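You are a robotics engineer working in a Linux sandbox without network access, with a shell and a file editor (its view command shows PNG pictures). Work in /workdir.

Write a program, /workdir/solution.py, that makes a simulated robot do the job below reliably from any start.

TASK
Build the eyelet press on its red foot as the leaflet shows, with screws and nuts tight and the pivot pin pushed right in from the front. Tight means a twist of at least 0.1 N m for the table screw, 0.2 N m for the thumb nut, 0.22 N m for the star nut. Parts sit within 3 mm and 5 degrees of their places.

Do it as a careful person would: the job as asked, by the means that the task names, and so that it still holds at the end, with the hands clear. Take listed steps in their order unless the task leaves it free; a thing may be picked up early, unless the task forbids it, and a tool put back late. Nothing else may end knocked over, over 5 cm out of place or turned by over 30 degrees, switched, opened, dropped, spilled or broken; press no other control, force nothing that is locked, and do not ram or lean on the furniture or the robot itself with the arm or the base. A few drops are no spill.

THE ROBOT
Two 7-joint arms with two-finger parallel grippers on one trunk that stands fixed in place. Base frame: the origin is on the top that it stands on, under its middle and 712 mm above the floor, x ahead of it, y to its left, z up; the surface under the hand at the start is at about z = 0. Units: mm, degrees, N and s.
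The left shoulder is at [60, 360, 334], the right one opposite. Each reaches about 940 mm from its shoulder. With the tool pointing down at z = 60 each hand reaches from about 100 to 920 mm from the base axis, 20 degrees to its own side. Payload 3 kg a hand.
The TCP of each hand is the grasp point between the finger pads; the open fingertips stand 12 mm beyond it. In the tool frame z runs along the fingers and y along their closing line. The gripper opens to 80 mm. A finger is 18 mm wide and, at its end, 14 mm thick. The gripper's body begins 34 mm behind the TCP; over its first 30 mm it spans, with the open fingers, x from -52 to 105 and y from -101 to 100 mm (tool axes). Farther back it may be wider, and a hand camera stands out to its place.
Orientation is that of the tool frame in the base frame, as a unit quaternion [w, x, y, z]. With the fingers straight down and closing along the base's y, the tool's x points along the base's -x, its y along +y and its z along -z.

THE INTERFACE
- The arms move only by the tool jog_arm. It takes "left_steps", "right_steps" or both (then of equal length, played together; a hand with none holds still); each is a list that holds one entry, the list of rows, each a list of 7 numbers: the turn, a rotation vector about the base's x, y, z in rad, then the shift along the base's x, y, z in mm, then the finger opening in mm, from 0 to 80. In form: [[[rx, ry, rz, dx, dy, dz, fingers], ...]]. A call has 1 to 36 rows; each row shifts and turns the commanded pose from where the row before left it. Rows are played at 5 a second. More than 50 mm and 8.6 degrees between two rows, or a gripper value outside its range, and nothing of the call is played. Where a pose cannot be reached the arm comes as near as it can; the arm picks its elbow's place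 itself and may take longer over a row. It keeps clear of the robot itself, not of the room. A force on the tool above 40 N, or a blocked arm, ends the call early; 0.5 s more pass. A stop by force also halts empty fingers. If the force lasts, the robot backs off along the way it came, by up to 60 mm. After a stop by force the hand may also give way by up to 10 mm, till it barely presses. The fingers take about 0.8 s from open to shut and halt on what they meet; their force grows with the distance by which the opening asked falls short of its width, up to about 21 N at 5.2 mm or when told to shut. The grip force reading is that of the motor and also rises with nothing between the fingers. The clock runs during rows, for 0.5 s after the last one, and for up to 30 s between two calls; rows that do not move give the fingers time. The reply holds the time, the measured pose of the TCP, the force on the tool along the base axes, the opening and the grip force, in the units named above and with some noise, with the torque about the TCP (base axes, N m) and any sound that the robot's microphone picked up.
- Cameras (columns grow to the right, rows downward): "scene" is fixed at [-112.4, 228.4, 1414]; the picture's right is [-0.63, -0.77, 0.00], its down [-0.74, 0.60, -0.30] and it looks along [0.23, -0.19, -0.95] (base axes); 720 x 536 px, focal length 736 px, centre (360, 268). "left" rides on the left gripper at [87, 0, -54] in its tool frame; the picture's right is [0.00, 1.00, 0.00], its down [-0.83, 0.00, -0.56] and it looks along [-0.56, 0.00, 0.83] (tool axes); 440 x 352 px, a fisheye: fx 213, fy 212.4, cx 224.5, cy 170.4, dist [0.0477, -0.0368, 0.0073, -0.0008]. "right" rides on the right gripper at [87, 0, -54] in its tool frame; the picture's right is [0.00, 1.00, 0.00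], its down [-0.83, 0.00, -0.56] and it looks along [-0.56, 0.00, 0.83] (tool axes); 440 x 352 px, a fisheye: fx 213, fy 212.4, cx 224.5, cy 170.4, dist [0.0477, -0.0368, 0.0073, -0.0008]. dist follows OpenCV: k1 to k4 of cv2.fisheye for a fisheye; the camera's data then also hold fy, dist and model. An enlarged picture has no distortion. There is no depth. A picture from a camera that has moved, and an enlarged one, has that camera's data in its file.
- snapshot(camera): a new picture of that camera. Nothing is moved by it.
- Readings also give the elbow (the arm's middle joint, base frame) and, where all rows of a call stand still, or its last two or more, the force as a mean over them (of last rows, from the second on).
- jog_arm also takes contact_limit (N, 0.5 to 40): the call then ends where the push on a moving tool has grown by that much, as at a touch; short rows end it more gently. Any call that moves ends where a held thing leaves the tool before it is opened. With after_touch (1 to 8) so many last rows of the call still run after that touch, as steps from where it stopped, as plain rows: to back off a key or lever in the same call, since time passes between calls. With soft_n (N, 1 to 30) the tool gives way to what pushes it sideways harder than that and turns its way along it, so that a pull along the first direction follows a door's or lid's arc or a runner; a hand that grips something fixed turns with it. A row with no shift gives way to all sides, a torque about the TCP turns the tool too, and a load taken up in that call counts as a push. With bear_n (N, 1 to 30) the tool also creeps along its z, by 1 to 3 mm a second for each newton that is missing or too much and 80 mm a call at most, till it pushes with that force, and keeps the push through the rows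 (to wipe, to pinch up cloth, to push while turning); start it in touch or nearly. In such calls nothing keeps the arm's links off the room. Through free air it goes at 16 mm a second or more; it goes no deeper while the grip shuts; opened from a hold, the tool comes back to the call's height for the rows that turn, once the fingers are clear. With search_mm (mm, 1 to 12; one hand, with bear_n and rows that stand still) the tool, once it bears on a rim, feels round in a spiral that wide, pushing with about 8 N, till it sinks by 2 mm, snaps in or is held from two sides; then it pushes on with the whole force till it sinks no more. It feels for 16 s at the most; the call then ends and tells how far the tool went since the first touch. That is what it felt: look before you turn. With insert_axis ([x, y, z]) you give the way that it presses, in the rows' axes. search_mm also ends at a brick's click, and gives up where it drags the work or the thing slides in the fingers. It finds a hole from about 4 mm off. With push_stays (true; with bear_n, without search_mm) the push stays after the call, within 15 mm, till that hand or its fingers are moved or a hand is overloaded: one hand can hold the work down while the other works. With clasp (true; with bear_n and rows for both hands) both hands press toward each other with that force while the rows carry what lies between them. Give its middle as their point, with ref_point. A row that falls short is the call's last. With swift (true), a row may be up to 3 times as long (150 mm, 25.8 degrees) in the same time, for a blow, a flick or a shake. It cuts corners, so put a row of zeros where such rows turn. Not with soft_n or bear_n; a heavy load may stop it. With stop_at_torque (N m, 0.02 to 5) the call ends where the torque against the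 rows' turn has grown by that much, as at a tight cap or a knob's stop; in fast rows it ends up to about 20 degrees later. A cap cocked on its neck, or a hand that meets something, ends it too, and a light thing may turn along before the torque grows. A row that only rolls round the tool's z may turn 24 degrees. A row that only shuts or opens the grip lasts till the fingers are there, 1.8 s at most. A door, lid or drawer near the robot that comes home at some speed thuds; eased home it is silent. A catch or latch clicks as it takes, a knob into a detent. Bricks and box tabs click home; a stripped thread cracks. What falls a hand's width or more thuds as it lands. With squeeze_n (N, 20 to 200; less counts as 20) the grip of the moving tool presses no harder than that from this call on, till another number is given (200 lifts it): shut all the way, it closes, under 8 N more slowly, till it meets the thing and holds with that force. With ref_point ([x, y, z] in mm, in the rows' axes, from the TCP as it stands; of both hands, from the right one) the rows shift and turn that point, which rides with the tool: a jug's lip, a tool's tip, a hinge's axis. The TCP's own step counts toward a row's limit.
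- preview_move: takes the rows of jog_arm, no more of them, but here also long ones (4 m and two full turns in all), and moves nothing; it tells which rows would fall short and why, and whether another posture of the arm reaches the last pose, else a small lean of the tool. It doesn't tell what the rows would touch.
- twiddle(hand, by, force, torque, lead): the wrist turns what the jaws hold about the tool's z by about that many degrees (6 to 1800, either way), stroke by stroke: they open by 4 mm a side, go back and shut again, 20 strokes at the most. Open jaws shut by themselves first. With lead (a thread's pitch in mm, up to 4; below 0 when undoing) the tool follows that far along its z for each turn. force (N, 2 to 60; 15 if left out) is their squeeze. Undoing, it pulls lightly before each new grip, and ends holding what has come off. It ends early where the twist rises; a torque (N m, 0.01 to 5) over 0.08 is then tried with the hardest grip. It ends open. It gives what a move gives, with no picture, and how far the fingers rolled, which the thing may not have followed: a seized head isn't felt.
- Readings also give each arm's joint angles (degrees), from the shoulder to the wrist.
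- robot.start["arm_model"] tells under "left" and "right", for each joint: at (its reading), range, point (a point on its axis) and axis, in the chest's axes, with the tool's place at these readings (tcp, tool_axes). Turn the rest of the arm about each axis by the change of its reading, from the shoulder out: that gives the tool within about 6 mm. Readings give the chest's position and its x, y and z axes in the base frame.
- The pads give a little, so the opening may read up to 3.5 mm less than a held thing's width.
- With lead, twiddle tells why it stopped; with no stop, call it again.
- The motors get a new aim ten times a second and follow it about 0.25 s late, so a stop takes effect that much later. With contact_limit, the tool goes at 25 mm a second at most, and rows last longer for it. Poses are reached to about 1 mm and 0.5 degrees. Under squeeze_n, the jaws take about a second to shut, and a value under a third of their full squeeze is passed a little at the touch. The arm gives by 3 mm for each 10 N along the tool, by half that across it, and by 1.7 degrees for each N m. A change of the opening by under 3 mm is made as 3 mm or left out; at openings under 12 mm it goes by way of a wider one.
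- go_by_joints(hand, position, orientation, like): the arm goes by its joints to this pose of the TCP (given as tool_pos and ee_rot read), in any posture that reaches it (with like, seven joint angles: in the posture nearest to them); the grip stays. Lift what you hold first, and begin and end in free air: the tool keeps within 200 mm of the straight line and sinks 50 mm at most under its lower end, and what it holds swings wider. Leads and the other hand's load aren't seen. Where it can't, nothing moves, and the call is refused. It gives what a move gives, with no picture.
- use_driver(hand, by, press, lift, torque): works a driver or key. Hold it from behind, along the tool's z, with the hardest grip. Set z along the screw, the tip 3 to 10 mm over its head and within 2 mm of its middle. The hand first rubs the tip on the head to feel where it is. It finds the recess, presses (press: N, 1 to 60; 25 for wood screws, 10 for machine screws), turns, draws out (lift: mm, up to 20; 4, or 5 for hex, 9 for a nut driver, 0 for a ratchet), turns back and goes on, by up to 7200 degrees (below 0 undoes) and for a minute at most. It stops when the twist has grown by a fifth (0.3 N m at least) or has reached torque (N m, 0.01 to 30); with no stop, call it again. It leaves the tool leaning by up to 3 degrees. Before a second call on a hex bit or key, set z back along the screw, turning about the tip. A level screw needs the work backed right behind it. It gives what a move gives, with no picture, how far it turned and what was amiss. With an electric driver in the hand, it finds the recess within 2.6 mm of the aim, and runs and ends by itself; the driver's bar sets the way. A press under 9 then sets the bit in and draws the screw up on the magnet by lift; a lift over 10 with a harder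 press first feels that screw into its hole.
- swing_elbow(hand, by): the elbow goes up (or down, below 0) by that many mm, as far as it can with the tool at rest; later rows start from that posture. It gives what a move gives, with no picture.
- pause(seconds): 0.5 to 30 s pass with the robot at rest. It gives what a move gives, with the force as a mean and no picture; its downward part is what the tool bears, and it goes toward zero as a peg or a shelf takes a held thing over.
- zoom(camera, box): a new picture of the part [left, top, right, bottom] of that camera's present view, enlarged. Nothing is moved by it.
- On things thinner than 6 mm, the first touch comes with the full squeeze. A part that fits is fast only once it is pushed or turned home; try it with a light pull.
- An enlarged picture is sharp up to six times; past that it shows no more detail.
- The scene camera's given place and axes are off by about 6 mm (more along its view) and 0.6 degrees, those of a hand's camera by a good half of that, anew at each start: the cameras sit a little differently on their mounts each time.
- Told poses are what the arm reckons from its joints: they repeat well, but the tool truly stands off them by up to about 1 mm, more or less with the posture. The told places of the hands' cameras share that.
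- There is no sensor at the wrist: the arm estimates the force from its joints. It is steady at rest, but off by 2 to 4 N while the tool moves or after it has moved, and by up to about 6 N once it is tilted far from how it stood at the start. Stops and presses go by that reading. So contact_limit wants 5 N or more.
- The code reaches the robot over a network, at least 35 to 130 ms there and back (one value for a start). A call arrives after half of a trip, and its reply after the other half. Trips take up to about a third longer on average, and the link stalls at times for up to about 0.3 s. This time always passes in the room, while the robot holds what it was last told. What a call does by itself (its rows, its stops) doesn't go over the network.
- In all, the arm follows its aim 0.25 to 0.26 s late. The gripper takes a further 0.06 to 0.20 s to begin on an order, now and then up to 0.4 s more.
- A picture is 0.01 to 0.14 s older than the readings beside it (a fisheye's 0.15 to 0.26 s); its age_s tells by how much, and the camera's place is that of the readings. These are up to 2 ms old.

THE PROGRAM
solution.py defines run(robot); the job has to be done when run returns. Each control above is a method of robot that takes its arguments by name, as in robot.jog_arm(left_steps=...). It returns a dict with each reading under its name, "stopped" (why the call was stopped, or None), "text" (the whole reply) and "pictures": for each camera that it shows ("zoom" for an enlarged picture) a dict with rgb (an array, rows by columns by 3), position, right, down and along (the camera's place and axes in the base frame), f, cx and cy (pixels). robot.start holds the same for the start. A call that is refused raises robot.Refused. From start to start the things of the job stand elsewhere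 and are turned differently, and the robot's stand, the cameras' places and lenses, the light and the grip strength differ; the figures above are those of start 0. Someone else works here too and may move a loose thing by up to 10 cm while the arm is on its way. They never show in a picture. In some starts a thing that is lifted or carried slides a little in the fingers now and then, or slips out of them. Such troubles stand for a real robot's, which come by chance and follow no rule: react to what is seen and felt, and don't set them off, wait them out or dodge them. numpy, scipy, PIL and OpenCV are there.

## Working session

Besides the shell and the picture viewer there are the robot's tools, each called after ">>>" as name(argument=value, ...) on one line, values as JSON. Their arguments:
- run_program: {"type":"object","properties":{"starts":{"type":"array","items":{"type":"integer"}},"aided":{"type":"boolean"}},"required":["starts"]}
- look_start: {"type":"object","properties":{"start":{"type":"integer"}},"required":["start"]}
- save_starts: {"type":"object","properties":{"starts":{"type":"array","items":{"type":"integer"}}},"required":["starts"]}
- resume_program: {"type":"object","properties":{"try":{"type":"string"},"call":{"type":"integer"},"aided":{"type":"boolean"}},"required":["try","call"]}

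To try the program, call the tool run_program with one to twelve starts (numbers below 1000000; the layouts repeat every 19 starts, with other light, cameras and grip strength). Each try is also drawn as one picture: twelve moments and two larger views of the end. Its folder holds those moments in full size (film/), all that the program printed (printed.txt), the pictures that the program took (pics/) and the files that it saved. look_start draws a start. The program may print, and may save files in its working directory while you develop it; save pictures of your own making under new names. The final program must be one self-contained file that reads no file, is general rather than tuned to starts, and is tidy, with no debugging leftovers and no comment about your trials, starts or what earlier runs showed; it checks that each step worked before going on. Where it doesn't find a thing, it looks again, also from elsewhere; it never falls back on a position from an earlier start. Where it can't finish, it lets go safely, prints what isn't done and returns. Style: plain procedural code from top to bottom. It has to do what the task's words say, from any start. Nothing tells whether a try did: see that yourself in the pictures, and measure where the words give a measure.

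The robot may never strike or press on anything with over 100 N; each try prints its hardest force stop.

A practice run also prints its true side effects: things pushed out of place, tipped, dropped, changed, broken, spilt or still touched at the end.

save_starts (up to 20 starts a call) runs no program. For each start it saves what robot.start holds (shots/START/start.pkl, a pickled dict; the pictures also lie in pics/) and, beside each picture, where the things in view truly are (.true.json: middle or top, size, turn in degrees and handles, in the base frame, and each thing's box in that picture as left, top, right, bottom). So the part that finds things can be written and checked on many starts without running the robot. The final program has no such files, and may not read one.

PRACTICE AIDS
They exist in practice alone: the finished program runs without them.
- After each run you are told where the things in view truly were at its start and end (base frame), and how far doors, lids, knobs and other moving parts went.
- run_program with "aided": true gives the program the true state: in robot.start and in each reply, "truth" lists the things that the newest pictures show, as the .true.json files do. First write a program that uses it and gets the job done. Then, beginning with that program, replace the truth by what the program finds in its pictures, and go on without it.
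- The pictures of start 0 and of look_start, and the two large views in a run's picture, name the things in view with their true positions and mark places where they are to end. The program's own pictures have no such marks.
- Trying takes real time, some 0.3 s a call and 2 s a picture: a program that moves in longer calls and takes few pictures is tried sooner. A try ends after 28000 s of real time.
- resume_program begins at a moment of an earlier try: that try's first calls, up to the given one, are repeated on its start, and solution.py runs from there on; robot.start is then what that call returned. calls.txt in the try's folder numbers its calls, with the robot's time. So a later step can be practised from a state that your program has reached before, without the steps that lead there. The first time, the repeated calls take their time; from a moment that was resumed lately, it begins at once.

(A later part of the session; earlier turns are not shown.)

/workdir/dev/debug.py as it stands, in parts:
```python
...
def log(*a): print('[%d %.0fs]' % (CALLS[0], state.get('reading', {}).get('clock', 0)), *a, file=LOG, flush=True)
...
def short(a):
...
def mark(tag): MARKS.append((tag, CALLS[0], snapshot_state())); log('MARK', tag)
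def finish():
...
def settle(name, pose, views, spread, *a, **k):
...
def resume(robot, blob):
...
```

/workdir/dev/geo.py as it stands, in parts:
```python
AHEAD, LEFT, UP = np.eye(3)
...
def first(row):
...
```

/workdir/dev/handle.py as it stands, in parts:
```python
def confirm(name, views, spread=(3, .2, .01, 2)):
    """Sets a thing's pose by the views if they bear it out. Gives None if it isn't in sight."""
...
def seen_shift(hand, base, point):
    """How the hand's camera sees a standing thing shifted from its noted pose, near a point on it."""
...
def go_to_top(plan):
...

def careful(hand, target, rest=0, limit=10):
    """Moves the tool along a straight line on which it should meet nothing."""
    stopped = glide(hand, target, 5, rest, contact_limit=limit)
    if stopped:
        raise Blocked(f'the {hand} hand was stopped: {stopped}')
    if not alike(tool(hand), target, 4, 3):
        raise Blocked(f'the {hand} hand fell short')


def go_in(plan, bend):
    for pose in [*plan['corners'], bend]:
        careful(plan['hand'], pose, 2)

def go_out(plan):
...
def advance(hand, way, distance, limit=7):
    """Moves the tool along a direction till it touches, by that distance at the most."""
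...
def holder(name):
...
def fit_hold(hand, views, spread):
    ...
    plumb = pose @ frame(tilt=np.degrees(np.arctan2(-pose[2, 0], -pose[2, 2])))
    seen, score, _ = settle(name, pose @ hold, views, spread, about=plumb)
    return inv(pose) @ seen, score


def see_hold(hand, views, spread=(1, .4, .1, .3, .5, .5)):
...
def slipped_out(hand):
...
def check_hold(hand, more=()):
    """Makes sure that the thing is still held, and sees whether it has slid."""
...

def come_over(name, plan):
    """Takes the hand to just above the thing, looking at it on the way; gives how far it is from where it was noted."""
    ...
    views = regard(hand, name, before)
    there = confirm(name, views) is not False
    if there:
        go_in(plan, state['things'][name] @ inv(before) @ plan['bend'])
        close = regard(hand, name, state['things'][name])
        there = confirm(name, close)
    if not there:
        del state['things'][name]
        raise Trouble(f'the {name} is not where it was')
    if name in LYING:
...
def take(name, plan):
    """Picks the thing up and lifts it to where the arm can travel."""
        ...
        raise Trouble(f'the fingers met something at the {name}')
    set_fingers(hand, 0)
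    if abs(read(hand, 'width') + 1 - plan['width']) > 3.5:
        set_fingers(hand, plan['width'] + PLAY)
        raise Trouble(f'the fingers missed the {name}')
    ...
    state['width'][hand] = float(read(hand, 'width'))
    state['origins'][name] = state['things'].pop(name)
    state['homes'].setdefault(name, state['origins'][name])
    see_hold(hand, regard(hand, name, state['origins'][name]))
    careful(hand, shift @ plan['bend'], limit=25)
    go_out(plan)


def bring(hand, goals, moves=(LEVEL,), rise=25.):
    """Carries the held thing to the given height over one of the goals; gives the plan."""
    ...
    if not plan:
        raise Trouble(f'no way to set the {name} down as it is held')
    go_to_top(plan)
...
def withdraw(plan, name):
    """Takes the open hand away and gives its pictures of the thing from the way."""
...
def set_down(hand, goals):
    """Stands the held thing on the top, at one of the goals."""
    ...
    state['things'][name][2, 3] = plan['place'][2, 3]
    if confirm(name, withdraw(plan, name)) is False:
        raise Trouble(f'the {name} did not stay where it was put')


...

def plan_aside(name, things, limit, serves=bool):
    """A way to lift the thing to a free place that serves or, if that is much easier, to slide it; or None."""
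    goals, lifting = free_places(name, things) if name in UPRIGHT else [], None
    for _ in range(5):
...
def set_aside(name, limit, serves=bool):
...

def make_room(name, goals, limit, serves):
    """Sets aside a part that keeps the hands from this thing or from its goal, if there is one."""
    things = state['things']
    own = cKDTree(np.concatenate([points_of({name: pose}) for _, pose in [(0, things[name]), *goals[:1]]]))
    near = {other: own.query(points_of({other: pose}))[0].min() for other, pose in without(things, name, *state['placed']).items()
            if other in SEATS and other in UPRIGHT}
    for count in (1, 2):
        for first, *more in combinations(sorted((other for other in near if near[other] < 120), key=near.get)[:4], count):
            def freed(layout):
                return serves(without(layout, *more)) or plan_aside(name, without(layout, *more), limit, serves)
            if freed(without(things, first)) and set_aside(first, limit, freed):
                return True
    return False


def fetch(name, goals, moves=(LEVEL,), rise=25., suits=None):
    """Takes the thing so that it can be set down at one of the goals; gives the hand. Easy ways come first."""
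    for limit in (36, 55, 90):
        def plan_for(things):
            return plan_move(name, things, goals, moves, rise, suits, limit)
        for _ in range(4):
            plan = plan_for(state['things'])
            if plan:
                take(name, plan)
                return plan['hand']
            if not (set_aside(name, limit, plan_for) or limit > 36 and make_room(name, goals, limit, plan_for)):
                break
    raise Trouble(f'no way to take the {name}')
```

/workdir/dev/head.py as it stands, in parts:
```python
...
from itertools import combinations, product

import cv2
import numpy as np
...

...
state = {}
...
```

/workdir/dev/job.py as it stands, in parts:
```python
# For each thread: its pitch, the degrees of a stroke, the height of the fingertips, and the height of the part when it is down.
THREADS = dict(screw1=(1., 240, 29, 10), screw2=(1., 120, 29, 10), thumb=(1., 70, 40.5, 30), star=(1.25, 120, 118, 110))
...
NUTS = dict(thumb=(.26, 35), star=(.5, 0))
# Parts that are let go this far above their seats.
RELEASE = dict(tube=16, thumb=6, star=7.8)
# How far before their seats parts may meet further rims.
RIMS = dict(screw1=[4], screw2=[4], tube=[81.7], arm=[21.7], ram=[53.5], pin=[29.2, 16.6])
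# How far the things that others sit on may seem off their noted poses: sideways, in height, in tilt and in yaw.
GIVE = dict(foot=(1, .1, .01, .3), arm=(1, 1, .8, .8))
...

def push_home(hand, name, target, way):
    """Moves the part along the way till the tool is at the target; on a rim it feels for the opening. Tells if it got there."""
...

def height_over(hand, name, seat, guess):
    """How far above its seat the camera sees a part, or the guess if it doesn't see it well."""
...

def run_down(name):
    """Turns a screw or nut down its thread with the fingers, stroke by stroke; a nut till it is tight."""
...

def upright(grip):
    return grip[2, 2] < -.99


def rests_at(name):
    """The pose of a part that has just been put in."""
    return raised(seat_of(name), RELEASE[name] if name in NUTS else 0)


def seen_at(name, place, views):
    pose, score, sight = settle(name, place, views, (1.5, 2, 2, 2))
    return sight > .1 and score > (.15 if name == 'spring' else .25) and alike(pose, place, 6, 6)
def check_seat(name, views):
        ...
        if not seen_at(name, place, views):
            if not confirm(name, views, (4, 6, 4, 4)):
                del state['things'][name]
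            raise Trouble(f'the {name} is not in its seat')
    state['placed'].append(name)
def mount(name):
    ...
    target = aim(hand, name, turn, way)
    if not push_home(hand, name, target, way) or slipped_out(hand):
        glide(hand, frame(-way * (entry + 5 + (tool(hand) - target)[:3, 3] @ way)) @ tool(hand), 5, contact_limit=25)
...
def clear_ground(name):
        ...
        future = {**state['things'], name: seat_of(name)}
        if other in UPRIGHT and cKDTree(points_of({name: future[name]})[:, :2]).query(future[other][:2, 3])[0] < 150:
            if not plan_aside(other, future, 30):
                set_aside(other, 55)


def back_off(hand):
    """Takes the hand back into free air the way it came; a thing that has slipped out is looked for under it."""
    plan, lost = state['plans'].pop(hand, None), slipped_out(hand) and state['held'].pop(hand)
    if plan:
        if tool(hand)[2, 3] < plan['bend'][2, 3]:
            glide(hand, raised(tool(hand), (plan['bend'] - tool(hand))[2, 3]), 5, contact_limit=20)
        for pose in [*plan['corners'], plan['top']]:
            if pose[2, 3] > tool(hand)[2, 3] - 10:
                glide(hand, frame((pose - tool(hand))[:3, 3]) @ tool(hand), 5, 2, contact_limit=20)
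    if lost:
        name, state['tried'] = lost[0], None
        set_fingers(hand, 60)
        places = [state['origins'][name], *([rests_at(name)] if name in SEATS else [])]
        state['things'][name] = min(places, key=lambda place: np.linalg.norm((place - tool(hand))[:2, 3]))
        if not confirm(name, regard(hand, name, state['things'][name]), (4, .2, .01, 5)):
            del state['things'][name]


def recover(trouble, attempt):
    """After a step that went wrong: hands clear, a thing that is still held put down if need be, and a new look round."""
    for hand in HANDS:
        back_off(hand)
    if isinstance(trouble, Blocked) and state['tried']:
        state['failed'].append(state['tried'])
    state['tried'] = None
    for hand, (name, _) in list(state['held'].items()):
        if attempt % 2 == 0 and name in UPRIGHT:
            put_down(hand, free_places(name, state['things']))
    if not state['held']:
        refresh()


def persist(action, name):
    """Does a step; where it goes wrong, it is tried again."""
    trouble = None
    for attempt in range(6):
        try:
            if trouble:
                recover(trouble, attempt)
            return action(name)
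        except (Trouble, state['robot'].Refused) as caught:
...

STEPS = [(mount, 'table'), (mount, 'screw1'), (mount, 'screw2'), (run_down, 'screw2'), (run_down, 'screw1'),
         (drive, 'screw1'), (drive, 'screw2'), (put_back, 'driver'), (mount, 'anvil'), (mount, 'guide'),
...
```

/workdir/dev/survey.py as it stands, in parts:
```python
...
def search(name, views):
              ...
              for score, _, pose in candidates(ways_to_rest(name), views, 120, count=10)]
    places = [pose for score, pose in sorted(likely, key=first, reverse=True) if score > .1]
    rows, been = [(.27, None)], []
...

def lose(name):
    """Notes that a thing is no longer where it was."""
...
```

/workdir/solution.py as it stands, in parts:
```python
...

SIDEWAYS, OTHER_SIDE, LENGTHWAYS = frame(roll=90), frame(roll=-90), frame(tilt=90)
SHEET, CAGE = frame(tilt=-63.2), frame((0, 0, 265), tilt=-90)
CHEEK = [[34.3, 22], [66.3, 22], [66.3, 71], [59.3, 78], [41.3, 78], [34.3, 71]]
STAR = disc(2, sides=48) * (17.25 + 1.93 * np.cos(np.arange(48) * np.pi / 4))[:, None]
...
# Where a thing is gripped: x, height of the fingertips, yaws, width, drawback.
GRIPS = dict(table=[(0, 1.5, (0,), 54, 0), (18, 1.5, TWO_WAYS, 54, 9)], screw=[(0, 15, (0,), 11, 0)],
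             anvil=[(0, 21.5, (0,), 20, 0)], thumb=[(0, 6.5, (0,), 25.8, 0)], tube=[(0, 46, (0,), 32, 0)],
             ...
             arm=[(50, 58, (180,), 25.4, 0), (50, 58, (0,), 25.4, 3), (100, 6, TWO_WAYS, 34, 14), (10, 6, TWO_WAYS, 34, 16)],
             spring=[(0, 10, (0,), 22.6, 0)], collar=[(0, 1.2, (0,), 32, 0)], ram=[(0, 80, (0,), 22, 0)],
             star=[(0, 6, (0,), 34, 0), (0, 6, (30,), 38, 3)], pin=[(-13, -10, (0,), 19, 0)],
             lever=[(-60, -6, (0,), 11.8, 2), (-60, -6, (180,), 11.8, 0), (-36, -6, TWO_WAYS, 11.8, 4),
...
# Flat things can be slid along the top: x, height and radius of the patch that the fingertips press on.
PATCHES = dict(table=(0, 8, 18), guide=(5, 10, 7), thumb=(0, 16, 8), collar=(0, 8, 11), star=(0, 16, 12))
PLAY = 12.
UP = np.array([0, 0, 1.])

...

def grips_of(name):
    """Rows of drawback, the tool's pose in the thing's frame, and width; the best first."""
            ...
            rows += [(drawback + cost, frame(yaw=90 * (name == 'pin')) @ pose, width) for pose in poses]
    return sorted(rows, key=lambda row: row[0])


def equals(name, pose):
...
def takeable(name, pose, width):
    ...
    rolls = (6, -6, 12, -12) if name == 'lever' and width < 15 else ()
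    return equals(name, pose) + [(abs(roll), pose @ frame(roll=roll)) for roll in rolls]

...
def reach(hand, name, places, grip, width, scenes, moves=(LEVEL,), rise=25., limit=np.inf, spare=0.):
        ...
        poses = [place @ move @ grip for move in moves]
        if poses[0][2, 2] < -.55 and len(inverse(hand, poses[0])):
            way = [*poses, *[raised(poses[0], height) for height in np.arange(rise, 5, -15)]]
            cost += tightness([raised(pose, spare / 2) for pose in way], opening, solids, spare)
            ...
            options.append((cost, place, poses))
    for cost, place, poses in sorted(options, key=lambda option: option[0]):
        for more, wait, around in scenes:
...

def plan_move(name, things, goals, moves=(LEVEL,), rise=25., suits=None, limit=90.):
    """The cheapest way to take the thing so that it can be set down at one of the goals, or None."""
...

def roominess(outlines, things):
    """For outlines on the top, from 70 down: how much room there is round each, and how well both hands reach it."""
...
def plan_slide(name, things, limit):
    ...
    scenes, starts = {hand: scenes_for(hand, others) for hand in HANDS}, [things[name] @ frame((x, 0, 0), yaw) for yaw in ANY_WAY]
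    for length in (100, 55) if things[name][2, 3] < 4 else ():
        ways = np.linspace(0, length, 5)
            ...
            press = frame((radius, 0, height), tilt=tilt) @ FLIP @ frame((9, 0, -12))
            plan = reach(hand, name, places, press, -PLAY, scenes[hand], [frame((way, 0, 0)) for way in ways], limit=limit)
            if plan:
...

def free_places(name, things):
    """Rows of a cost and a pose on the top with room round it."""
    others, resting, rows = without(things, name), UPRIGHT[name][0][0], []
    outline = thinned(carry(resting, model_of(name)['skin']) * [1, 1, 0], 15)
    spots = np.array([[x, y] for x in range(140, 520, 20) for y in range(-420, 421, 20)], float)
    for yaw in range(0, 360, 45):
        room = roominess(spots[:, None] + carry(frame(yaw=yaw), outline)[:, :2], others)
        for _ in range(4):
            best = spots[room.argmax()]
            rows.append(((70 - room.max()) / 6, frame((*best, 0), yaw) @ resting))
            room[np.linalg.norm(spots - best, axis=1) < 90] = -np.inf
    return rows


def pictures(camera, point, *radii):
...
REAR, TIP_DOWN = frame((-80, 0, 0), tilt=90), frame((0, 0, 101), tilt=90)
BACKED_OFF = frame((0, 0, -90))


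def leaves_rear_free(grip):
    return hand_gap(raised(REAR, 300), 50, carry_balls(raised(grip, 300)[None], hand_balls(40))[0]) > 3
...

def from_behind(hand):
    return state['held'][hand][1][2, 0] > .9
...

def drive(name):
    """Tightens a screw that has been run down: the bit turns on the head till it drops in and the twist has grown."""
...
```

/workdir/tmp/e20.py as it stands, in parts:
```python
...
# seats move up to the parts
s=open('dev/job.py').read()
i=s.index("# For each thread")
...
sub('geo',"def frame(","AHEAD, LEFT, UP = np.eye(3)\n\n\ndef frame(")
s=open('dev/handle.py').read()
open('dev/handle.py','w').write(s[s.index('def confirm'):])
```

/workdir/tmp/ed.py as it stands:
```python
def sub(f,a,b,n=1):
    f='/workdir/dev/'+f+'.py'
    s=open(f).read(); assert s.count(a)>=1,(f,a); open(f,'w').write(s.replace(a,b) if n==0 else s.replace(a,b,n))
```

View /workdir/tmp/a.png

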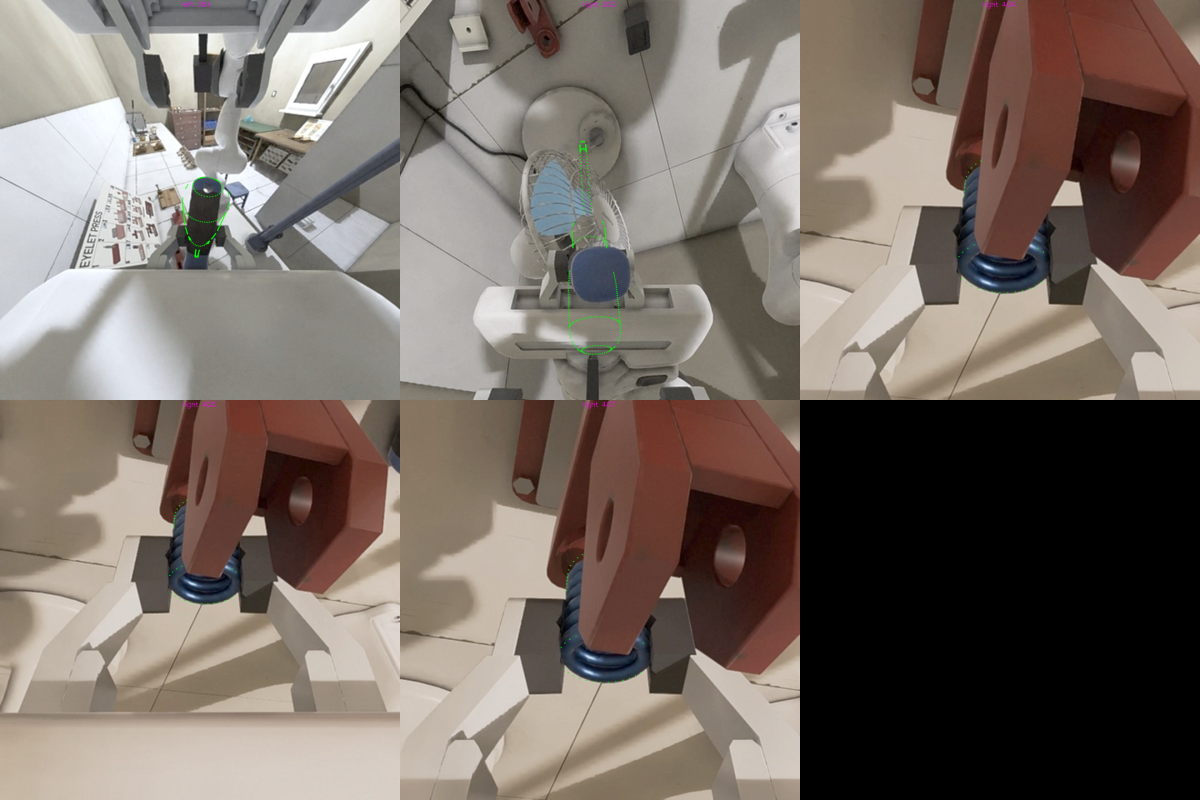

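```bash
cd /workdir && cat > tmp/e21.py <<'E'
import sys; sys.path.insert(0,'/workdir/tmp')
from ed import sub
def cut(f,a,b,new):
    p='/workdir/dev/'+f+'.py';s=open(p).read();i=s.index(a);j=s.index(b,i) if b else len(s);open(p,'w').write(s[:i]+new+s[j:])
sub('survey','lose(name)','forget(name)',0)
# ---------------- grasp
sub('grasp',"screw=[(0, 15, (0,), 11, 0)]","screw=[(0, 15, (0,), 11, 0), (0, 17, (0,), 11, 6)]")
sub('grasp',"spring=[(0, 10, (0,), 22.6, 0)]","spring=[(0, 10, (0,), 22.6, 0), (0, 15, (0,), 22.6, 3)]")
sub('grasp',"pin=[(-13, -10, (0,), 19, 0)]","pin=[(-13, -10, (0,), 19, 0), (-13, -7.5, (0,), 19, 2)]")
sub('grasp',"TILTS = ",'''# Where a thing that has fallen over is pinched: point, closing direction, width.
PINCHES = dict(screw=[((0, 0, 2), LEFT, 5.9)], anvil=[((0, 0, 7), LEFT, 9.8)], spring=[((0, 0, 3), LEFT, 22.6)],
               tube=[((0, 0, 15), LEFT, 32)], ram=[((0, 0, 45), LEFT, 11.8), ((0, 0, 10), LEFT, 11.8)],
               thumb=[((0, 0, 5), LEFT, 25.8)], star=[((0, 0, 4), LEFT, 34), ((0, 0, 4), AHEAD, 38)],
               guide=[*[(point, LEFT, 48) for point in ((0, 0, 3), (14, 0, 5), (-14, 0, 9))],
                      *[((0, y, 5), AHEAD, 36) for y in (16, -16)]],
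               lever=[((x, 0, 0), UP, width) for x, width in ((-90, 17.6), (-30, 14), (0, 24))],
               arm=[((x, 0, 10.8), UP, 21.6) for x in (82, 100)], pin=[((0, 22, 0), AHEAD, 8)])
TILTS = ''')
sub('grasp','''    return sorted(rows, key=lambda row: row[0])

''','''    return usable(name, rows)


def fallen(pose):
    return pose[2, 2] < .9


def pinches_of(name, pose):
    """Like grips_of, for a thing that lies in this pose."""
    rows, floor = [], points_of({name: pose})[:, 2].min()
    for (point, closing, width), side, (tilt, cost) in product(PINCHES.get(kind(name), ()), (1, -1), TILTS.items()):
        grip, across = pose @ frame(point), side * pose[:3, :3] @ closing
        if abs(across[2]) < .4:
            down = unit(across * across[2] - UP)
            grip[:3, :3] = np.c_[np.cross(across, down), across, down]
            grip = grip @ frame(tilt=tilt) @ frame((0, 0, -4))
            grip = raised(grip, max(0, floor + 1.2 - hand_heights(grip, width + PLAY)[0]))
            if carry(inv(grip) @ pose, point)[2] < 11.7:
                rows.append((cost, inv(pose) @ grip, width))
    return usable(name, rows)

''')
sub('grasp','def grips_of','''def usable(name, grips):
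    """Those of the grips in which the open hand is clear of the thing; the best first."""
    return sorted((row for row in grips if box_gap(row[1], row[2] + PLAY, model_of(name)['skin']) > 1.5), key=first)


def grips_of''')
sub('grasp',"[(abs(roll), pose @ frame(roll=roll))","[(0, pose @ frame(roll=roll))")
sub('grasp','''        if poses[0][2, 2] < -.55 and len(inverse(hand, poses[0])):
''','''        if poses[0][2, 2] < -.55 and abs(poses[0][2, 1]) < .42 and len(inverse(hand, poses[0])):
            blind = np.linalg.norm(solids[:, :3] - carry(poses[0], BEFORE_CAMERA), axis=1).min(initial=99) < 18
            cost += 57 * abs(poses[0][2, 1]) + 3 * blind
''')
sub('grasp',"TILTS = ","BEFORE_CAMERA = (45, 0, -20)\nTILTS = ")
sub('grasp',"key=lambda option: option[0]","key=first")
cut('grasp','def plan_move','def roominess','''def second_grip(name, own, grips, setting):
    """The plan for the first of the grips that has a setting and that the other hand can take while this one holds on."""
    for drawback, grip, width in grips:
        options = [spin @ grip for _, spin in equals(name, LEVEL)]
        gaps = [(hands_gap(own, (option, width)), option) for option in options if option[:3, 2] @ own[0][:3, 2] < .55]
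        gaps = [(min(gap, 6) + 2 * option[:3, 0] @ own[0][:3, 2], option) for gap, option in gaps if gap > 2.5]
        plan = gaps and setting(grip, width, drawback + 8)
        if plan:
            return dict(plan, then=(max(gaps, key=first)[1], width))
    return None


def plan_move(name, things, goals, moves=(LEVEL,), rise=25., suits=None, limit=90.):
    """The cheapest way to take the thing so that it can be set down at one of the goals, or None.

    A thing that has fallen over may be passed to the other hand on the way.
    """
    scenes, best = {hand: scenes_for(hand, without(things, name)) for hand in HANDS}, None
    usual, pinches = grips_of(name), pinches_of(name, things[name]) if fallen(things[name]) else []
    suitable = [row for row in pinches + usual if not suits or suits(row[1])]
    for (drawback, grip, width), hand in product(pinches or suitable, HANDS):
        taking = drawback + 2 < limit and reach(hand, name, takeable(name, things[name], width), grip, width, scenes[hand],
                                                rise=lift_for(name, things), limit=limit - drawback)

        def setting(grip, width, extra, hand=OTHER[hand]):
            spent = drawback + taking['cost'] + extra
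            plan = spent + 1 < limit and (not suits or suits(grip)) and (
                reach(hand, name, goals, grip, width, scenes[hand], moves, rise, limit - spent) if goals else dict(cost=0, place=None))
            return plan and dict(taking, total=spent + plan['cost'], goal=plan['place'])
        plan = taking and (setting(grip, width, 0, hand) or pinches and second_grip(name, (grip, width), usual, setting))
        if plan:
            best, limit = plan, plan['total']
    return best


''')
sub('grasp','''    suitable = [row for row in pinches + usual if not suits or suits(row[1])]
    for (drawback, grip, width), hand in product(pinches or suitable, HANDS):''','''    for (drawback, grip, width), hand in product(pinches + usual, HANDS):''')
sub('grasp','''    usual, pinches = grips_of(name), pinches_of(name, things[name]) if fallen(things[name]) else []
''','''    usual = [row for row in grips_of(name) if not suits or suits(row[1])]
    pinches = pinches_of(name, things[name]) if fallen(things[name]) else []
''')
sub('grasp',"press, -PLAY,","press, LOOKING_GAP - PLAY,")
sub('grasp',"star=(0, 16, 12))\n","star=(0, 16, 12))\nLOOKING_GAP = 30.\n")
sub('grasp',"if things[name][2, 3] < 4 else ()","if things[name][2, 3] < 4 and not fallen(things[name]) else ()")
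cut('grasp','def free_places',None,'''def free_places(name, things):
    """Rows of a cost and a pose on the top with room round it: upright or, if it has fallen over, also as it lay."""
    others, last, rows = without(things, name), things[name] if name in things else state['trail'][name][0], []
    spots = np.array([[x, y] for x in range(140, 520, 20) for y in range(-420, 421, 20)], float)
    ways = [(0, UPRIGHT[kind(name)][0][0]), (15, grounded(name, last))][:1 + fallen(last)]
    for (cost, resting), yaw in product(ways, range(0, 360, 45)):
        outline = thinned(carry(frame(yaw=yaw) @ resting, model_of(name)['skin']) * [1, 1, 0], 15)
        room = roominess(spots[:, None] + outline[:, :2], others)
        for _ in range(4):
            best = spots[room.argmax()]
            rows.append((cost + (70 - room.max()) / 6, frame((*best, 0), yaw) @ resting))
            room[np.linalg.norm(spots - best, axis=1) < 90] = -np.inf
    return rows
''')
# ---------------- handle
cut('handle','def careful','def go_in','''def careful(hand, target, rest=0, limit=10):
    """Moves the tool along a straight line on which it should meet nothing."""
    for _ in range(2):
        stopped = glide(hand, target, 5, rest, contact_limit=limit)
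        if stopped:
            raise Blocked(f'the {hand} hand was stopped: {stopped}')
        if alike(tool(hand), target, 4, 3):
            return
    raise Blocked(f'the {hand} hand fell short')


''')
sub('handle','''    seen, score, _ = settle(name, pose @ hold, views, spread, about=plumb)
    return inv(pose) @ seen, score
''','''    seen, score, sight = settle(name, pose @ hold, views, spread, about=plumb)
    return inv(pose) @ seen, score * (sight > .15)
''')
sub('handle','''    there = confirm(name, views) is not False
    if there:
        go_in(plan, state['things'][name] @ inv(before) @ plan['bend'])
        close = regard(hand, name, state['things'][name])
        there = confirm(name, close)
    if not there:
        del state['things'][name]
''','''    verdicts = [confirm(name, views)]
    if False not in verdicts:
        go_in(plan, state['things'][name] @ inv(before) @ plan['bend'])
        close = regard(hand, name, state['things'][name])
        verdicts.append(confirm(name, close))
    if False in verdicts or True not in verdicts:
        forget(name)
''')
sub('handle','''    state['origins'][name] = state['things'].pop(name)
    state['homes'].setdefault(name, state['origins'][name])
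    see_hold(hand, regard(hand, name, state['origins'][name]))
    careful(hand, shift @ plan['bend'], limit=25)
    go_out(plan)
''','''    state['homes'].setdefault(name, state['things'][name])
    forget(name)
    see_hold(hand, regard(hand, name, all_things()[name]))
    careful(hand, shift @ plan['bend'], limit=25)
    go_out(plan)
    if 'then' in plan:
        hand_over(hand, *plan['then'])
''')
sub('handle','def come_over','''def meeting(name, grips):
    """A pose in the air at which both hands can have these grips on the thing, and their postures just before it."""
    around, (left, right), options = surroundings(state['things'], np.zeros((0, 4)), 100.), map(grips.get, HANDS), []
    across, squared = unit((right - left)[:3, 2]), np.eye(4)
    ahead = unit(np.cross(across, .01 * left[:3, 0] - (left + right)[:3, 2]))
    squared[:3, :3] = ahead, across, np.cross(ahead, across)
    for y, tilt, z, x, yaw, roll in product((0, -120, 120), (0, 40, -40, 90, -90), (330, 420, 250), (400, 330, 260), (0, 25, -25), (0, 20, -20)):
        pose = frame((x, y, z), yaw, 0, roll) @ frame(tilt=tilt) @ squared @ frame((left + right)[:3, 3] / -2)
        ways = {hand: pose @ grip @ np.array([BACKED_OFF, LEVEL]) for hand, grip in grips.items()}
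        balls = {hand: np.concatenate(carry_balls(way, np.r_[hand_balls(60), [[0, 0, -200, 70]]])) for hand, way in ways.items()}
        every = np.concatenate([load_balls(name, pose), *balls.values()])
        if min(room_gaps(every, around), ball_gaps(every, STAND)) > 30:
            costs, postures = zip(*[posture_for(hand, ways[hand], dict(around, others=np.r_[around['others'], balls[OTHER[hand]]]))
                                    for hand in HANDS])
            options.append((sum(costs), pose, dict(zip(HANDS, postures))))
            if min(map(first, options)) < len(options) / 6:
                break
    cost, pose, postures = min(options, key=first, default=(np.inf, None, None))
    if cost == np.inf:
        raise Trouble(f'no room to pass the {name} from hand to hand')
    log('meeting', cost, len(options), *postures.values())
    return pose, postures


def hand_over(giver, grip, width):
    """Passes the held thing to the other hand, which takes it with the given grip."""
    taker, name, own = OTHER[giver], state['held'][giver][0], inv(state['held'][giver][1])
    pose, postures = meeting(name, {giver: own, taker: grip})
    set_fingers(taker, width + PLAY)
    park(taker)
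    for hand in (giver, taker):
        travel(hand, postures[hand])
    careful(giver, pose @ own, 2)
    see_hold(giver, check_hold(giver, regard(taker, name, pose)), (1.5, .5, 1.5, 1, 2, 1))
    target = tool(giver) @ state['held'][giver][1] @ grip
    try:
        careful(taker, target @ frame((0, 0, -40)))
        line_up(taker, target @ frame((0, 0, -40)), .5)
        careful(taker, target, 2)
        set_fingers(taker, 0)
        if abs(read(taker, 'width') + 1 - width) > 5:
            raise Trouble(f'the second hand missed the {name}')
    except Trouble:
        set_fingers(taker, width + PLAY)
        careful(taker, target @ BACKED_OFF, 2)
        raise
    state['held'][taker], state['width'][taker] = (name, inv(grip)), float(read(taker, 'width'))
    del state['held'][giver]
    set_fingers(giver, state['width'][giver] + 1 + PLAY)
    careful(giver, tool(giver) @ BACKED_OFF, 2, 15)
    see_hold(taker, check_hold(taker, regard(giver, name, pose)), (1, .5, 1, 1, 2, 1))
    park(giver)


def come_over''')
s=open('dev/handle.py').read();open('dev/handle.py','w').write('BACKED_OFF = frame((0, 0, -90))\n\n\n'+s)
sub('handle','''    if confirm(name, withdraw(plan, name)) is False:
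''','''    if confirm(name, withdraw(plan, name)) is False:
        forget(name)
''')
sub('handle','''    set_fingers(hand, 0)
    target = come_over(name, plan) @ plan['place'] @ plan['grip']
''','''    set_fingers(hand, LOOKING_GAP)
    target = come_over(name, plan) @ plan['place'] @ plan['grip']
    set_fingers(hand, 0)
''')
sub('handle',"        del state['things'][name]\n","        forget(name)\n",0)
sub('handle','''def plan_aside(''','''def in_holder(name):
    """Whether the part still sits in its own holder in the tray."""
    return name in TRAY_PLACES and name not in state['trail']


def plan_aside(''')
sub('handle',"free_places(name, things) if name in UPRIGHT else [], None","[] if in_holder(name) else free_places(name, things), None")
cut('handle','def make_room',None,'''def make_room(name, goals, limit, serves):
    """Sets aside a part that keeps the hands from this thing or from its goal, if there is one."""
    things = state['things']
    own = cKDTree(np.concatenate([points_of({name: pose}) for _, pose in [(0, things[name]), *goals[:1]]]))
    near = {other: own.query(points_of({other: pose}))[0].min() for other, pose in without(things, name, *state['placed']).items()
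            if other in SEATS and not in_holder(other)}
    for count in (1, 2):
        for one, *more in combinations(sorted((other for other in near if near[other] < 120), key=near.get)[:4], count):
            def freed(layout):
                return serves(without(layout, *more))
            if freed(without(things, one)) and set_aside(one, limit, freed):
                return True
    return False


def fetch(name, goals, moves=(LEVEL,), rise=25., suits=None):
    """Takes the thing so that it can be set down at one of the goals; gives the hand. Easy ways come first."""
    if name not in state['things']:
        raise Trouble(f'the {name} is not to be found')
    for limit in (36, 55, 90):
        def plan_for(things):
            return plan_move(name, things, goals, moves, rise, suits, limit)

        def any_plan_for(things):
            return plan_for(things) or plan_aside(name, things, limit, plan_for)
        for _ in range(4):
            plan = plan_for(state['things'])
            if plan:
                take(name, plan)
                return holder(name)
            if not (set_aside(name, limit, plan_for) or limit > 36 and make_room(name, goals, limit, any_plan_for)):
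                break
    raise Trouble(f'no way to take the {name}')
''')
# ---------------- drive
cut('drive','BACKED_OFF','def from_behind','''

def upright(grip):
    return grip[2, 2] < -.995


def leaves_rear_free(grip):
    return upright(grip) and hands_gap((grip, 33), (REAR, 33)) > 5


''')
cut('drive','def drive',None,'''def turn_driver(hand):
    """Presses the bit on a screw's head and turns it, till the twist has grown or the wrist has had its turn. Tells which."""
    before = read(hand, 'ft_torque')[2]
    jog(hand, [STILL] * 5, bear_n=10)
    idle, twists = (before + read(hand, 'ft_torque')[2]) / 2, [0, 0]
    while len(twists) < 22 and np.mean(twists[-2:]) < SCREW_TWIST:
        jog(hand, [[0, 0, -np.radians(5), 0, 0, 0]] * 2 + [STILL] * 2, bear_n=10)
        twists.append(read(hand, 'ft_torque')[2] - idle)
    log('   turns', np.array(twists), read(hand, 'width'))
    jog(hand, [[0, 0, np.radians(2.5), 0, 0, 2]] * 6)
    return np.mean(twists[-2:]) >= SCREW_TWIST


def drive(name):
    """Tightens a screw that has been run down: the bit turns on the head till it drops in and the twist has grown."""
    hand, foot, tight = get_driver(), state['things']['foot'], False
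    head = foot @ frame((SEATS[name][1][0, 3], 0, 32))
    plan = bring(hand, [(0, head @ frame(yaw=yaw) @ TIP_DOWN) for yaw in ANY_WAY], [frame(roll=roll) for roll in range(0, 201, 50)], 40)
    head = plan['place'] @ inv(TIP_DOWN)
    see_tip(hand)
    longer = touch_with_tip(hand, frame(carry(foot, (0, 16, 28)) - head[:3, 3]) @ head, 10)
    log('longer', longer)
    state['held'][hand] = 'driver', state['held'][hand][1] @ frame((longer, 0, 0))
    careful(hand, raised(tool(hand), 44), limit=20)
    for _ in range(3):
        if not tight:
            careful(hand, raised(head, 40) @ TIP_DOWN @ inv(state['held'][hand][1]))
            see_tip(hand)
            touch_with_tip(hand, head, 3.5)
            tight = turn_driver(hand)
            careful(hand, raised(tool(hand), 30), limit=20)
    careful(hand, raised(tool(hand), (plan['top'] - tool(hand))[2, 3]), 2)
    if not tight:
        raise Trouble(f'{name} did not get tight')


def put_back(name):
    """Lays the driver where it was taken from, or beside that place."""
    if name not in state['homes']:
        return
    home, others = state['homes'][name], cKDTree(points_of(without(state['things'], name)))
    strayed = (state['first seen'].get(name, home) - home)[:3, 3] * [1, 1, 0]
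    home = frame(unit(strayed) * min(np.linalg.norm(strayed) / 2, 35)) @ home
    if name in state['things'] and alike(state['things'][name], home, 30, 15):
        return
    places = [(np.hypot(*shift) / 3, frame((*shift, 0)) @ home) for shift in [(0, 0), *disc(30, sides=6), *disc(60, sides=8)]]
    goals = [(cost, place) for cost, place in places if others.query(points_of({name: place}))[0].min() > 3]
    goals.append((np.linalg.norm(strayed) / 3, state['homes'][name]))
    hand = holder(name) or fetch(name, goals)
    if from_behind(hand):
        hand_over(hand, *state['first grip'])
    try:
        set_down(holder(name), goals)
    except NoWay:
        set_down(holder(name), free_places(name, state['things']))
        set_down(fetch(name, goals), goals)
''')
sub('drive',"tilt=90)\n","tilt=90)\nSCREW_TWIST = .45\n")
sub('handle',"raise Trouble(f'no way to set the","raise NoWay(f'no way to set the")
open('dev/head.py','a').write('''

class NoWay(Trouble):
    """A thing cannot be set down where it is wanted with the grip that it is held in."""
''')
# ---------------- job
cut('job','# For each thread','# Parts that are let go','''# For each thread: its pitch, the degrees that a stroke may have, the height of the fingertips, and that of the part when it is down.
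THREADS = dict(screw=(1., (240, 120, 70), 29, 10), thumb=(1., (70, 45), 40.5, 30), star=(1.25, (120, 70), 118, 110))
# For each nut: the degrees of a last stroke, and the twist (N m) that shows that it is down and takes the fingers' whole grip.
NUTS = dict(thumb=(40, .15), star=(60, .3))
NUT_TWIST = .55
''')
cut('job',"# How far before their seats parts may meet",'# How far the things','''# How far before their seats parts may meet a second rim that has to be felt round.
RIMS = dict(tube=[81.7], arm=[21.7], ram=[53.5])
# Parts that sit loose in their seats till another one is in.
SECURED_BY = dict(table='screw2', spring='ram', lever='pin')
''')
cut('job','def push_home','def height_over','''def wiggle(hand, way, radius):
    """Presses the held part along the way while it circles and turns to and fro a little."""
    angles = np.arange(12) * np.pi / 5
    path = radius * np.c_[np.outer(.013 * np.sin(2 * angles), way), spin(unit(np.cross(way, (1, 2, 3))), way, angles)]
    jog(hand, [STILL] * 3 + list(np.diff([STILL, *path, STILL], axis=0)), bear_n=10, insert_axis=way.tolist())


def push_home(hand, name, target, way):
    """Moves the part along the way till the tool is at the target; on a rim it feels for the opening. Tells if it got there."""
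    def left():
        return (target - tool(hand))[:3, 3] @ way
    release, rims, radii = RELEASE.get(name, 0), [SEATS[name][2], *RIMS.get(name, [])], [2., 1.4, .7]
    while True:
        advance(hand, way, max(0, left() - release + (0 if name == 'tube' else 3)))
        if left() < release + 2 or not radii or slipped_out(hand):
            return left() < release + 2 and not slipped_out(hand)
        log('   stuck, left %.1f' % left())
        met = [rim for rim in rims if -2.5 < left() - rim < 3.5]
        if met:
            rims.remove(met[0])
            jog(hand, [STILL] * 5, bear_n=10, search_mm=4, insert_axis=way.tolist())
        else:
            wiggle(hand, way, radii.pop())
        log('   pushed, left %.1f' % left())


def stroke(hand, start, degrees, opening, **options):
    """Grips, turns (slowly, if up to a torque), opens and goes back. Gives the degrees turned, and the twist shut and open."""
    count = int(np.ceil(degrees / (5 if options else 20)))
    jog(hand, [[*STILL, 0]])
    jog(hand, [[0, 0, -np.radians(degrees) / count, 0, 0, 0]] * count + [STILL] * 2, **options)
    turned, twist = (yaw_of(start @ FLIP) - yaw_of(tool(hand) @ FLIP) + 60) % 360 - 60, read(hand, 'ft_torque')[2]
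    width = read(hand, 'width')
    jog(hand, [[*STILL, opening], STILL, STILL])
    idle, count = read(hand, 'ft_torque')[2], int(np.ceil(max(turned, 1) / 20))
    log('   stroke %.0f %.2f %.2f' % (turned, twist, idle), width)
    jog(hand, [[0, 0, np.radians(turned) / count, 0, 0, 0]] * count + [STILL])
    glide(hand, start, contact_limit=10)
    return turned, twist, idle


''')
cut('job','def run_down','def rests_at','''def come_to_turn(name, seat):
    """Takes a hand down round a screw or nut, to where its strokes begin; gives the plan and the seat as that hand sees it."""
    _, strokes, tips, down = THREADS[kind(name)]
    grip, width = frame((0, 0, tips + 12 - down)) @ FLIP, GRIPS[kind(name)][-1][3]
    places = [(0, seat @ frame(yaw=yaw)) for yaw in range(0, 360, 5)]

    def plan_for(things, limit=45.):
        best = None
        for (more, degrees), hand in product(zip((0, 10, 20), strokes), HANDS):
            moves = [frame(yaw=-turn) for turn in np.linspace(0, degrees, 2 + degrees // 20)]
            plan = reach(hand, name, places, grip, width - 3, scenes_for(hand, without(things, name)), moves, limit=limit - more)
            if plan:
                best, limit = dict(plan, degrees=degrees), plan['cost'] + more
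        return best
    plan = plan_for(state['things'])
    for _ in range(2):
        plan = plan or make_room(name, [], 55, plan_for) and plan_for(state['things'])
    plan = plan or plan_for(state['things'], np.inf)
    if not plan:
        raise Trouble(f'no way to turn the {name}')
    log(short(plan), plan['degrees'])
    hand = plan['hand']
    set_fingers(hand, plan['width'] + PLAY)
    go_to_top(plan)
    go_in(plan, plan['bend'])
    shift = seen_shift(hand, 'foot', seat[:3, 3])
    start = shift @ plan['place'] @ grip
    line_up(hand, raised(start, 18), .4)
    if advance(hand, -UP, 18 if name in NUTS else 22, 6):
        start = raised(start, (tool(hand) - start)[2, 3] + 1.5)
    if abs(start[2, 3] - tips - 12) > 3.5:
        raise Trouble(f'the fingers met something at the {name}')
    return dict(plan, start=start), shift @ seat


def run_down(name):
    """Turns a screw or nut down its thread with the fingers, stroke by stroke; a nut till it is tight."""
    pitch, _, _, down = THREADS[kind(name)]
    home = raised(seat_of(name), down - SEATS[name][1][2, 3])
    plan, seat = come_to_turn(name, home)
    hand, twists, idles, done = plan['hand'], [], [], False
    due = seen = (state['things'][name] - home)[2, 3]
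    while not done and len(twists) < 360 * (due / pitch + 10) / plan['degrees'] + 30 * (name in NUTS):
        start = raised(plan['start'], 0 if name in NUTS else max(0, min(due, seen) - 2))
        line_up(hand, start, .6)
        if name in NUTS and min(due, seen) < .8:
            turned, twist, idle = stroke(hand, start, NUTS[name][0], plan['width'] + PLAY, stop_at_torque=NUT_TWIST)
        else:
            turned, twist, idle = stroke(hand, start, plan['degrees'], plan['width'] + PLAY)
        twists, idles = twists + [twist], idles + [idle]
        due, seen = np.array([due, seen]) - pitch * max(turned, 15) / 360
        if len(twists) % 4 == 0 or due < 0:
            seen = height_over(hand, name, seat, max(seen, 0))
        log('   height %.1f %.1f' % (due, seen))
        tight = due < 0 and np.mean(twists[-4:]) - np.median(idles[-10:]) > NUTS[name][1] if name in NUTS else due < -1
        done = tight and seen < 1.2
        state['things'][name] = raised(home, 0 if done else max(due, seen, 0))
    withdraw(plan, name)
    if not done:
        raise Trouble(f'the {name} did not go down its thread')


''')
sub('job','''            if not confirm(name, views, (4, 6, 4, 4)):
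                del state['things'][name]
''','''            forget(name)
''')
sub('job',"if not push_home(hand, name, target, way) or slipped_out(hand):","if not push_home(hand, name, target, way):")
sub('job','''        if other in UPRIGHT and cKDTree(points_of({name: future[name]})[:, :2]).query(future[other][:2, 3])[0] < 150:
            if not plan_aside(other, future, 30):
''','''        if other in future and not in_holder(other):
            near = cKDTree(points_of({name: future[name]})[:, :2]).query(future[other][:2, 3])[0] < 150
            if near and not plan_aside(other, future, 30):
''')
s=open('dev/job.py').read();steps=s[s.index('STEPS = '):].replace("STEPS = [","STEPS = [(take_stock, 'parts'), ")
cut('job','def back_off',None,steps+'''

def back_off(hand):
    """Takes the hand back into free air the way it came, and notes if a thing has slipped out of it."""
    plan = state['plans'].pop(hand, None)
    if slipped_out(hand):
        name, hold = state['held'].pop(hand)
        state['trail'][name].insert(0, frame(ball_of(name, tool(hand) @ hold)[:3] * [1, 1, 0]) @ grounded(name, LEVEL))
        state['tried'] = None
        for part, securing in SECURED_BY.items():
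            if part in state['placed'] and securing not in state['placed']:
                state['placed'].remove(part)
                state['done'].remove(STEPS.index((mount, part)))
    if plan:
        if tool(hand)[2, 3] < plan['bend'][2, 3]:
            glide(hand, raised(tool(hand), (plan['bend'] - tool(hand))[2, 3]), 5, contact_limit=20)
        for pose in [*plan['corners'], plan['top']]:
            if pose[2, 3] > tool(hand)[2, 3] - 10:
                glide(hand, frame((pose - tool(hand))[:3, 3]) @ tool(hand), 5, 2, contact_limit=20)
    if hand not in state['held']:
        set_fingers(hand, 60)


def empty_hands():
    for hand, (name, _) in list(state['held'].items()):
        if name == 'driver':
            put_back(name)
        else:
            set_down(hand, free_places(name, state['things']))


def recover(trouble, tries):
    """After a step that went wrong: hands clear, a thing that is still held put down if need be, and a new look round."""
    for hand in HANDS:
        back_off(hand)
    if isinstance(trouble, Blocked) and state['tried']:
        state['failed'].append(state['tried'])
    state['tried'] = None
    if tries % 2 == 0 or isinstance(trouble, NoWay):
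        empty_hands()
    if state['done'] and not state['held']:
        refresh()


def steps_left():
    return [index for index in range(len(STEPS)) if index not in state['done']]


def work():
    """Takes the steps in their order; one that goes wrong is tried again, but not for ever."""
    tries, trouble, index = [0] * len(STEPS), None, 0
    while steps_left() and max(tries) < 9:
        try:
            if trouble:
                recover(trouble, tries[index])
            trouble, index = None, steps_left()[0]
            action, name = STEPS[index]
            action(name)
            state['done'].add(index)
            mark(action.__name__ + ' ' + name)
        except (Trouble, state['robot'].Refused) as caught:
            trouble = caught
            tries[index] += 1
            print(f'{STEPS[index][1]}: {trouble}')
            log('TROUBLE', STEPS[index][0].__name__, STEPS[index][1], trouble)
            mark('trouble')


def run(robot):
    begin(robot)
    work()
    for action, *hand in [(back_off, 'left'), (back_off, 'right'), (empty_hands,), (park, 'left'), (park, 'right')]:
        try:
            action(*hand)
        except (Trouble, robot.Refused) as trouble:
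            print(f'while clearing up: {trouble}')
    for index in steps_left():
        print('not done:', STEPS[index][0].__name__.replace('_', ' '), STEPS[index][1])
''')
E
python tmp/e21.py && cat > dev/t2.py <<'E'
_run, _begin = run, begin
def begin(robot):
    if 'BLOB' in globals(): resume(robot, BLOB)
    else: _begin(robot)
    state['done'] |= set(range(len(STEPS))) - set(globals().get('ONLY', range(99)))
def run(robot):
    try:
        _run(robot); print('END', steps_left())
    except Exception: log(traceback.format_exc()); print('FAILED', traceback.format_exc()[-300:])
    finish()
E
echo "ONLY = list(range(23))" > dev/step.py; sed -i "s/'hand_over', 'refresh')/'hand_over', 'refresh', 'search')/" dev/debug.py; ./mk.sh debug step t2; python -m pyflakes solution.py 2>&1 | head
```

```text
2310 /workdir/solution.py
python3.13: No module named pyflakes
```

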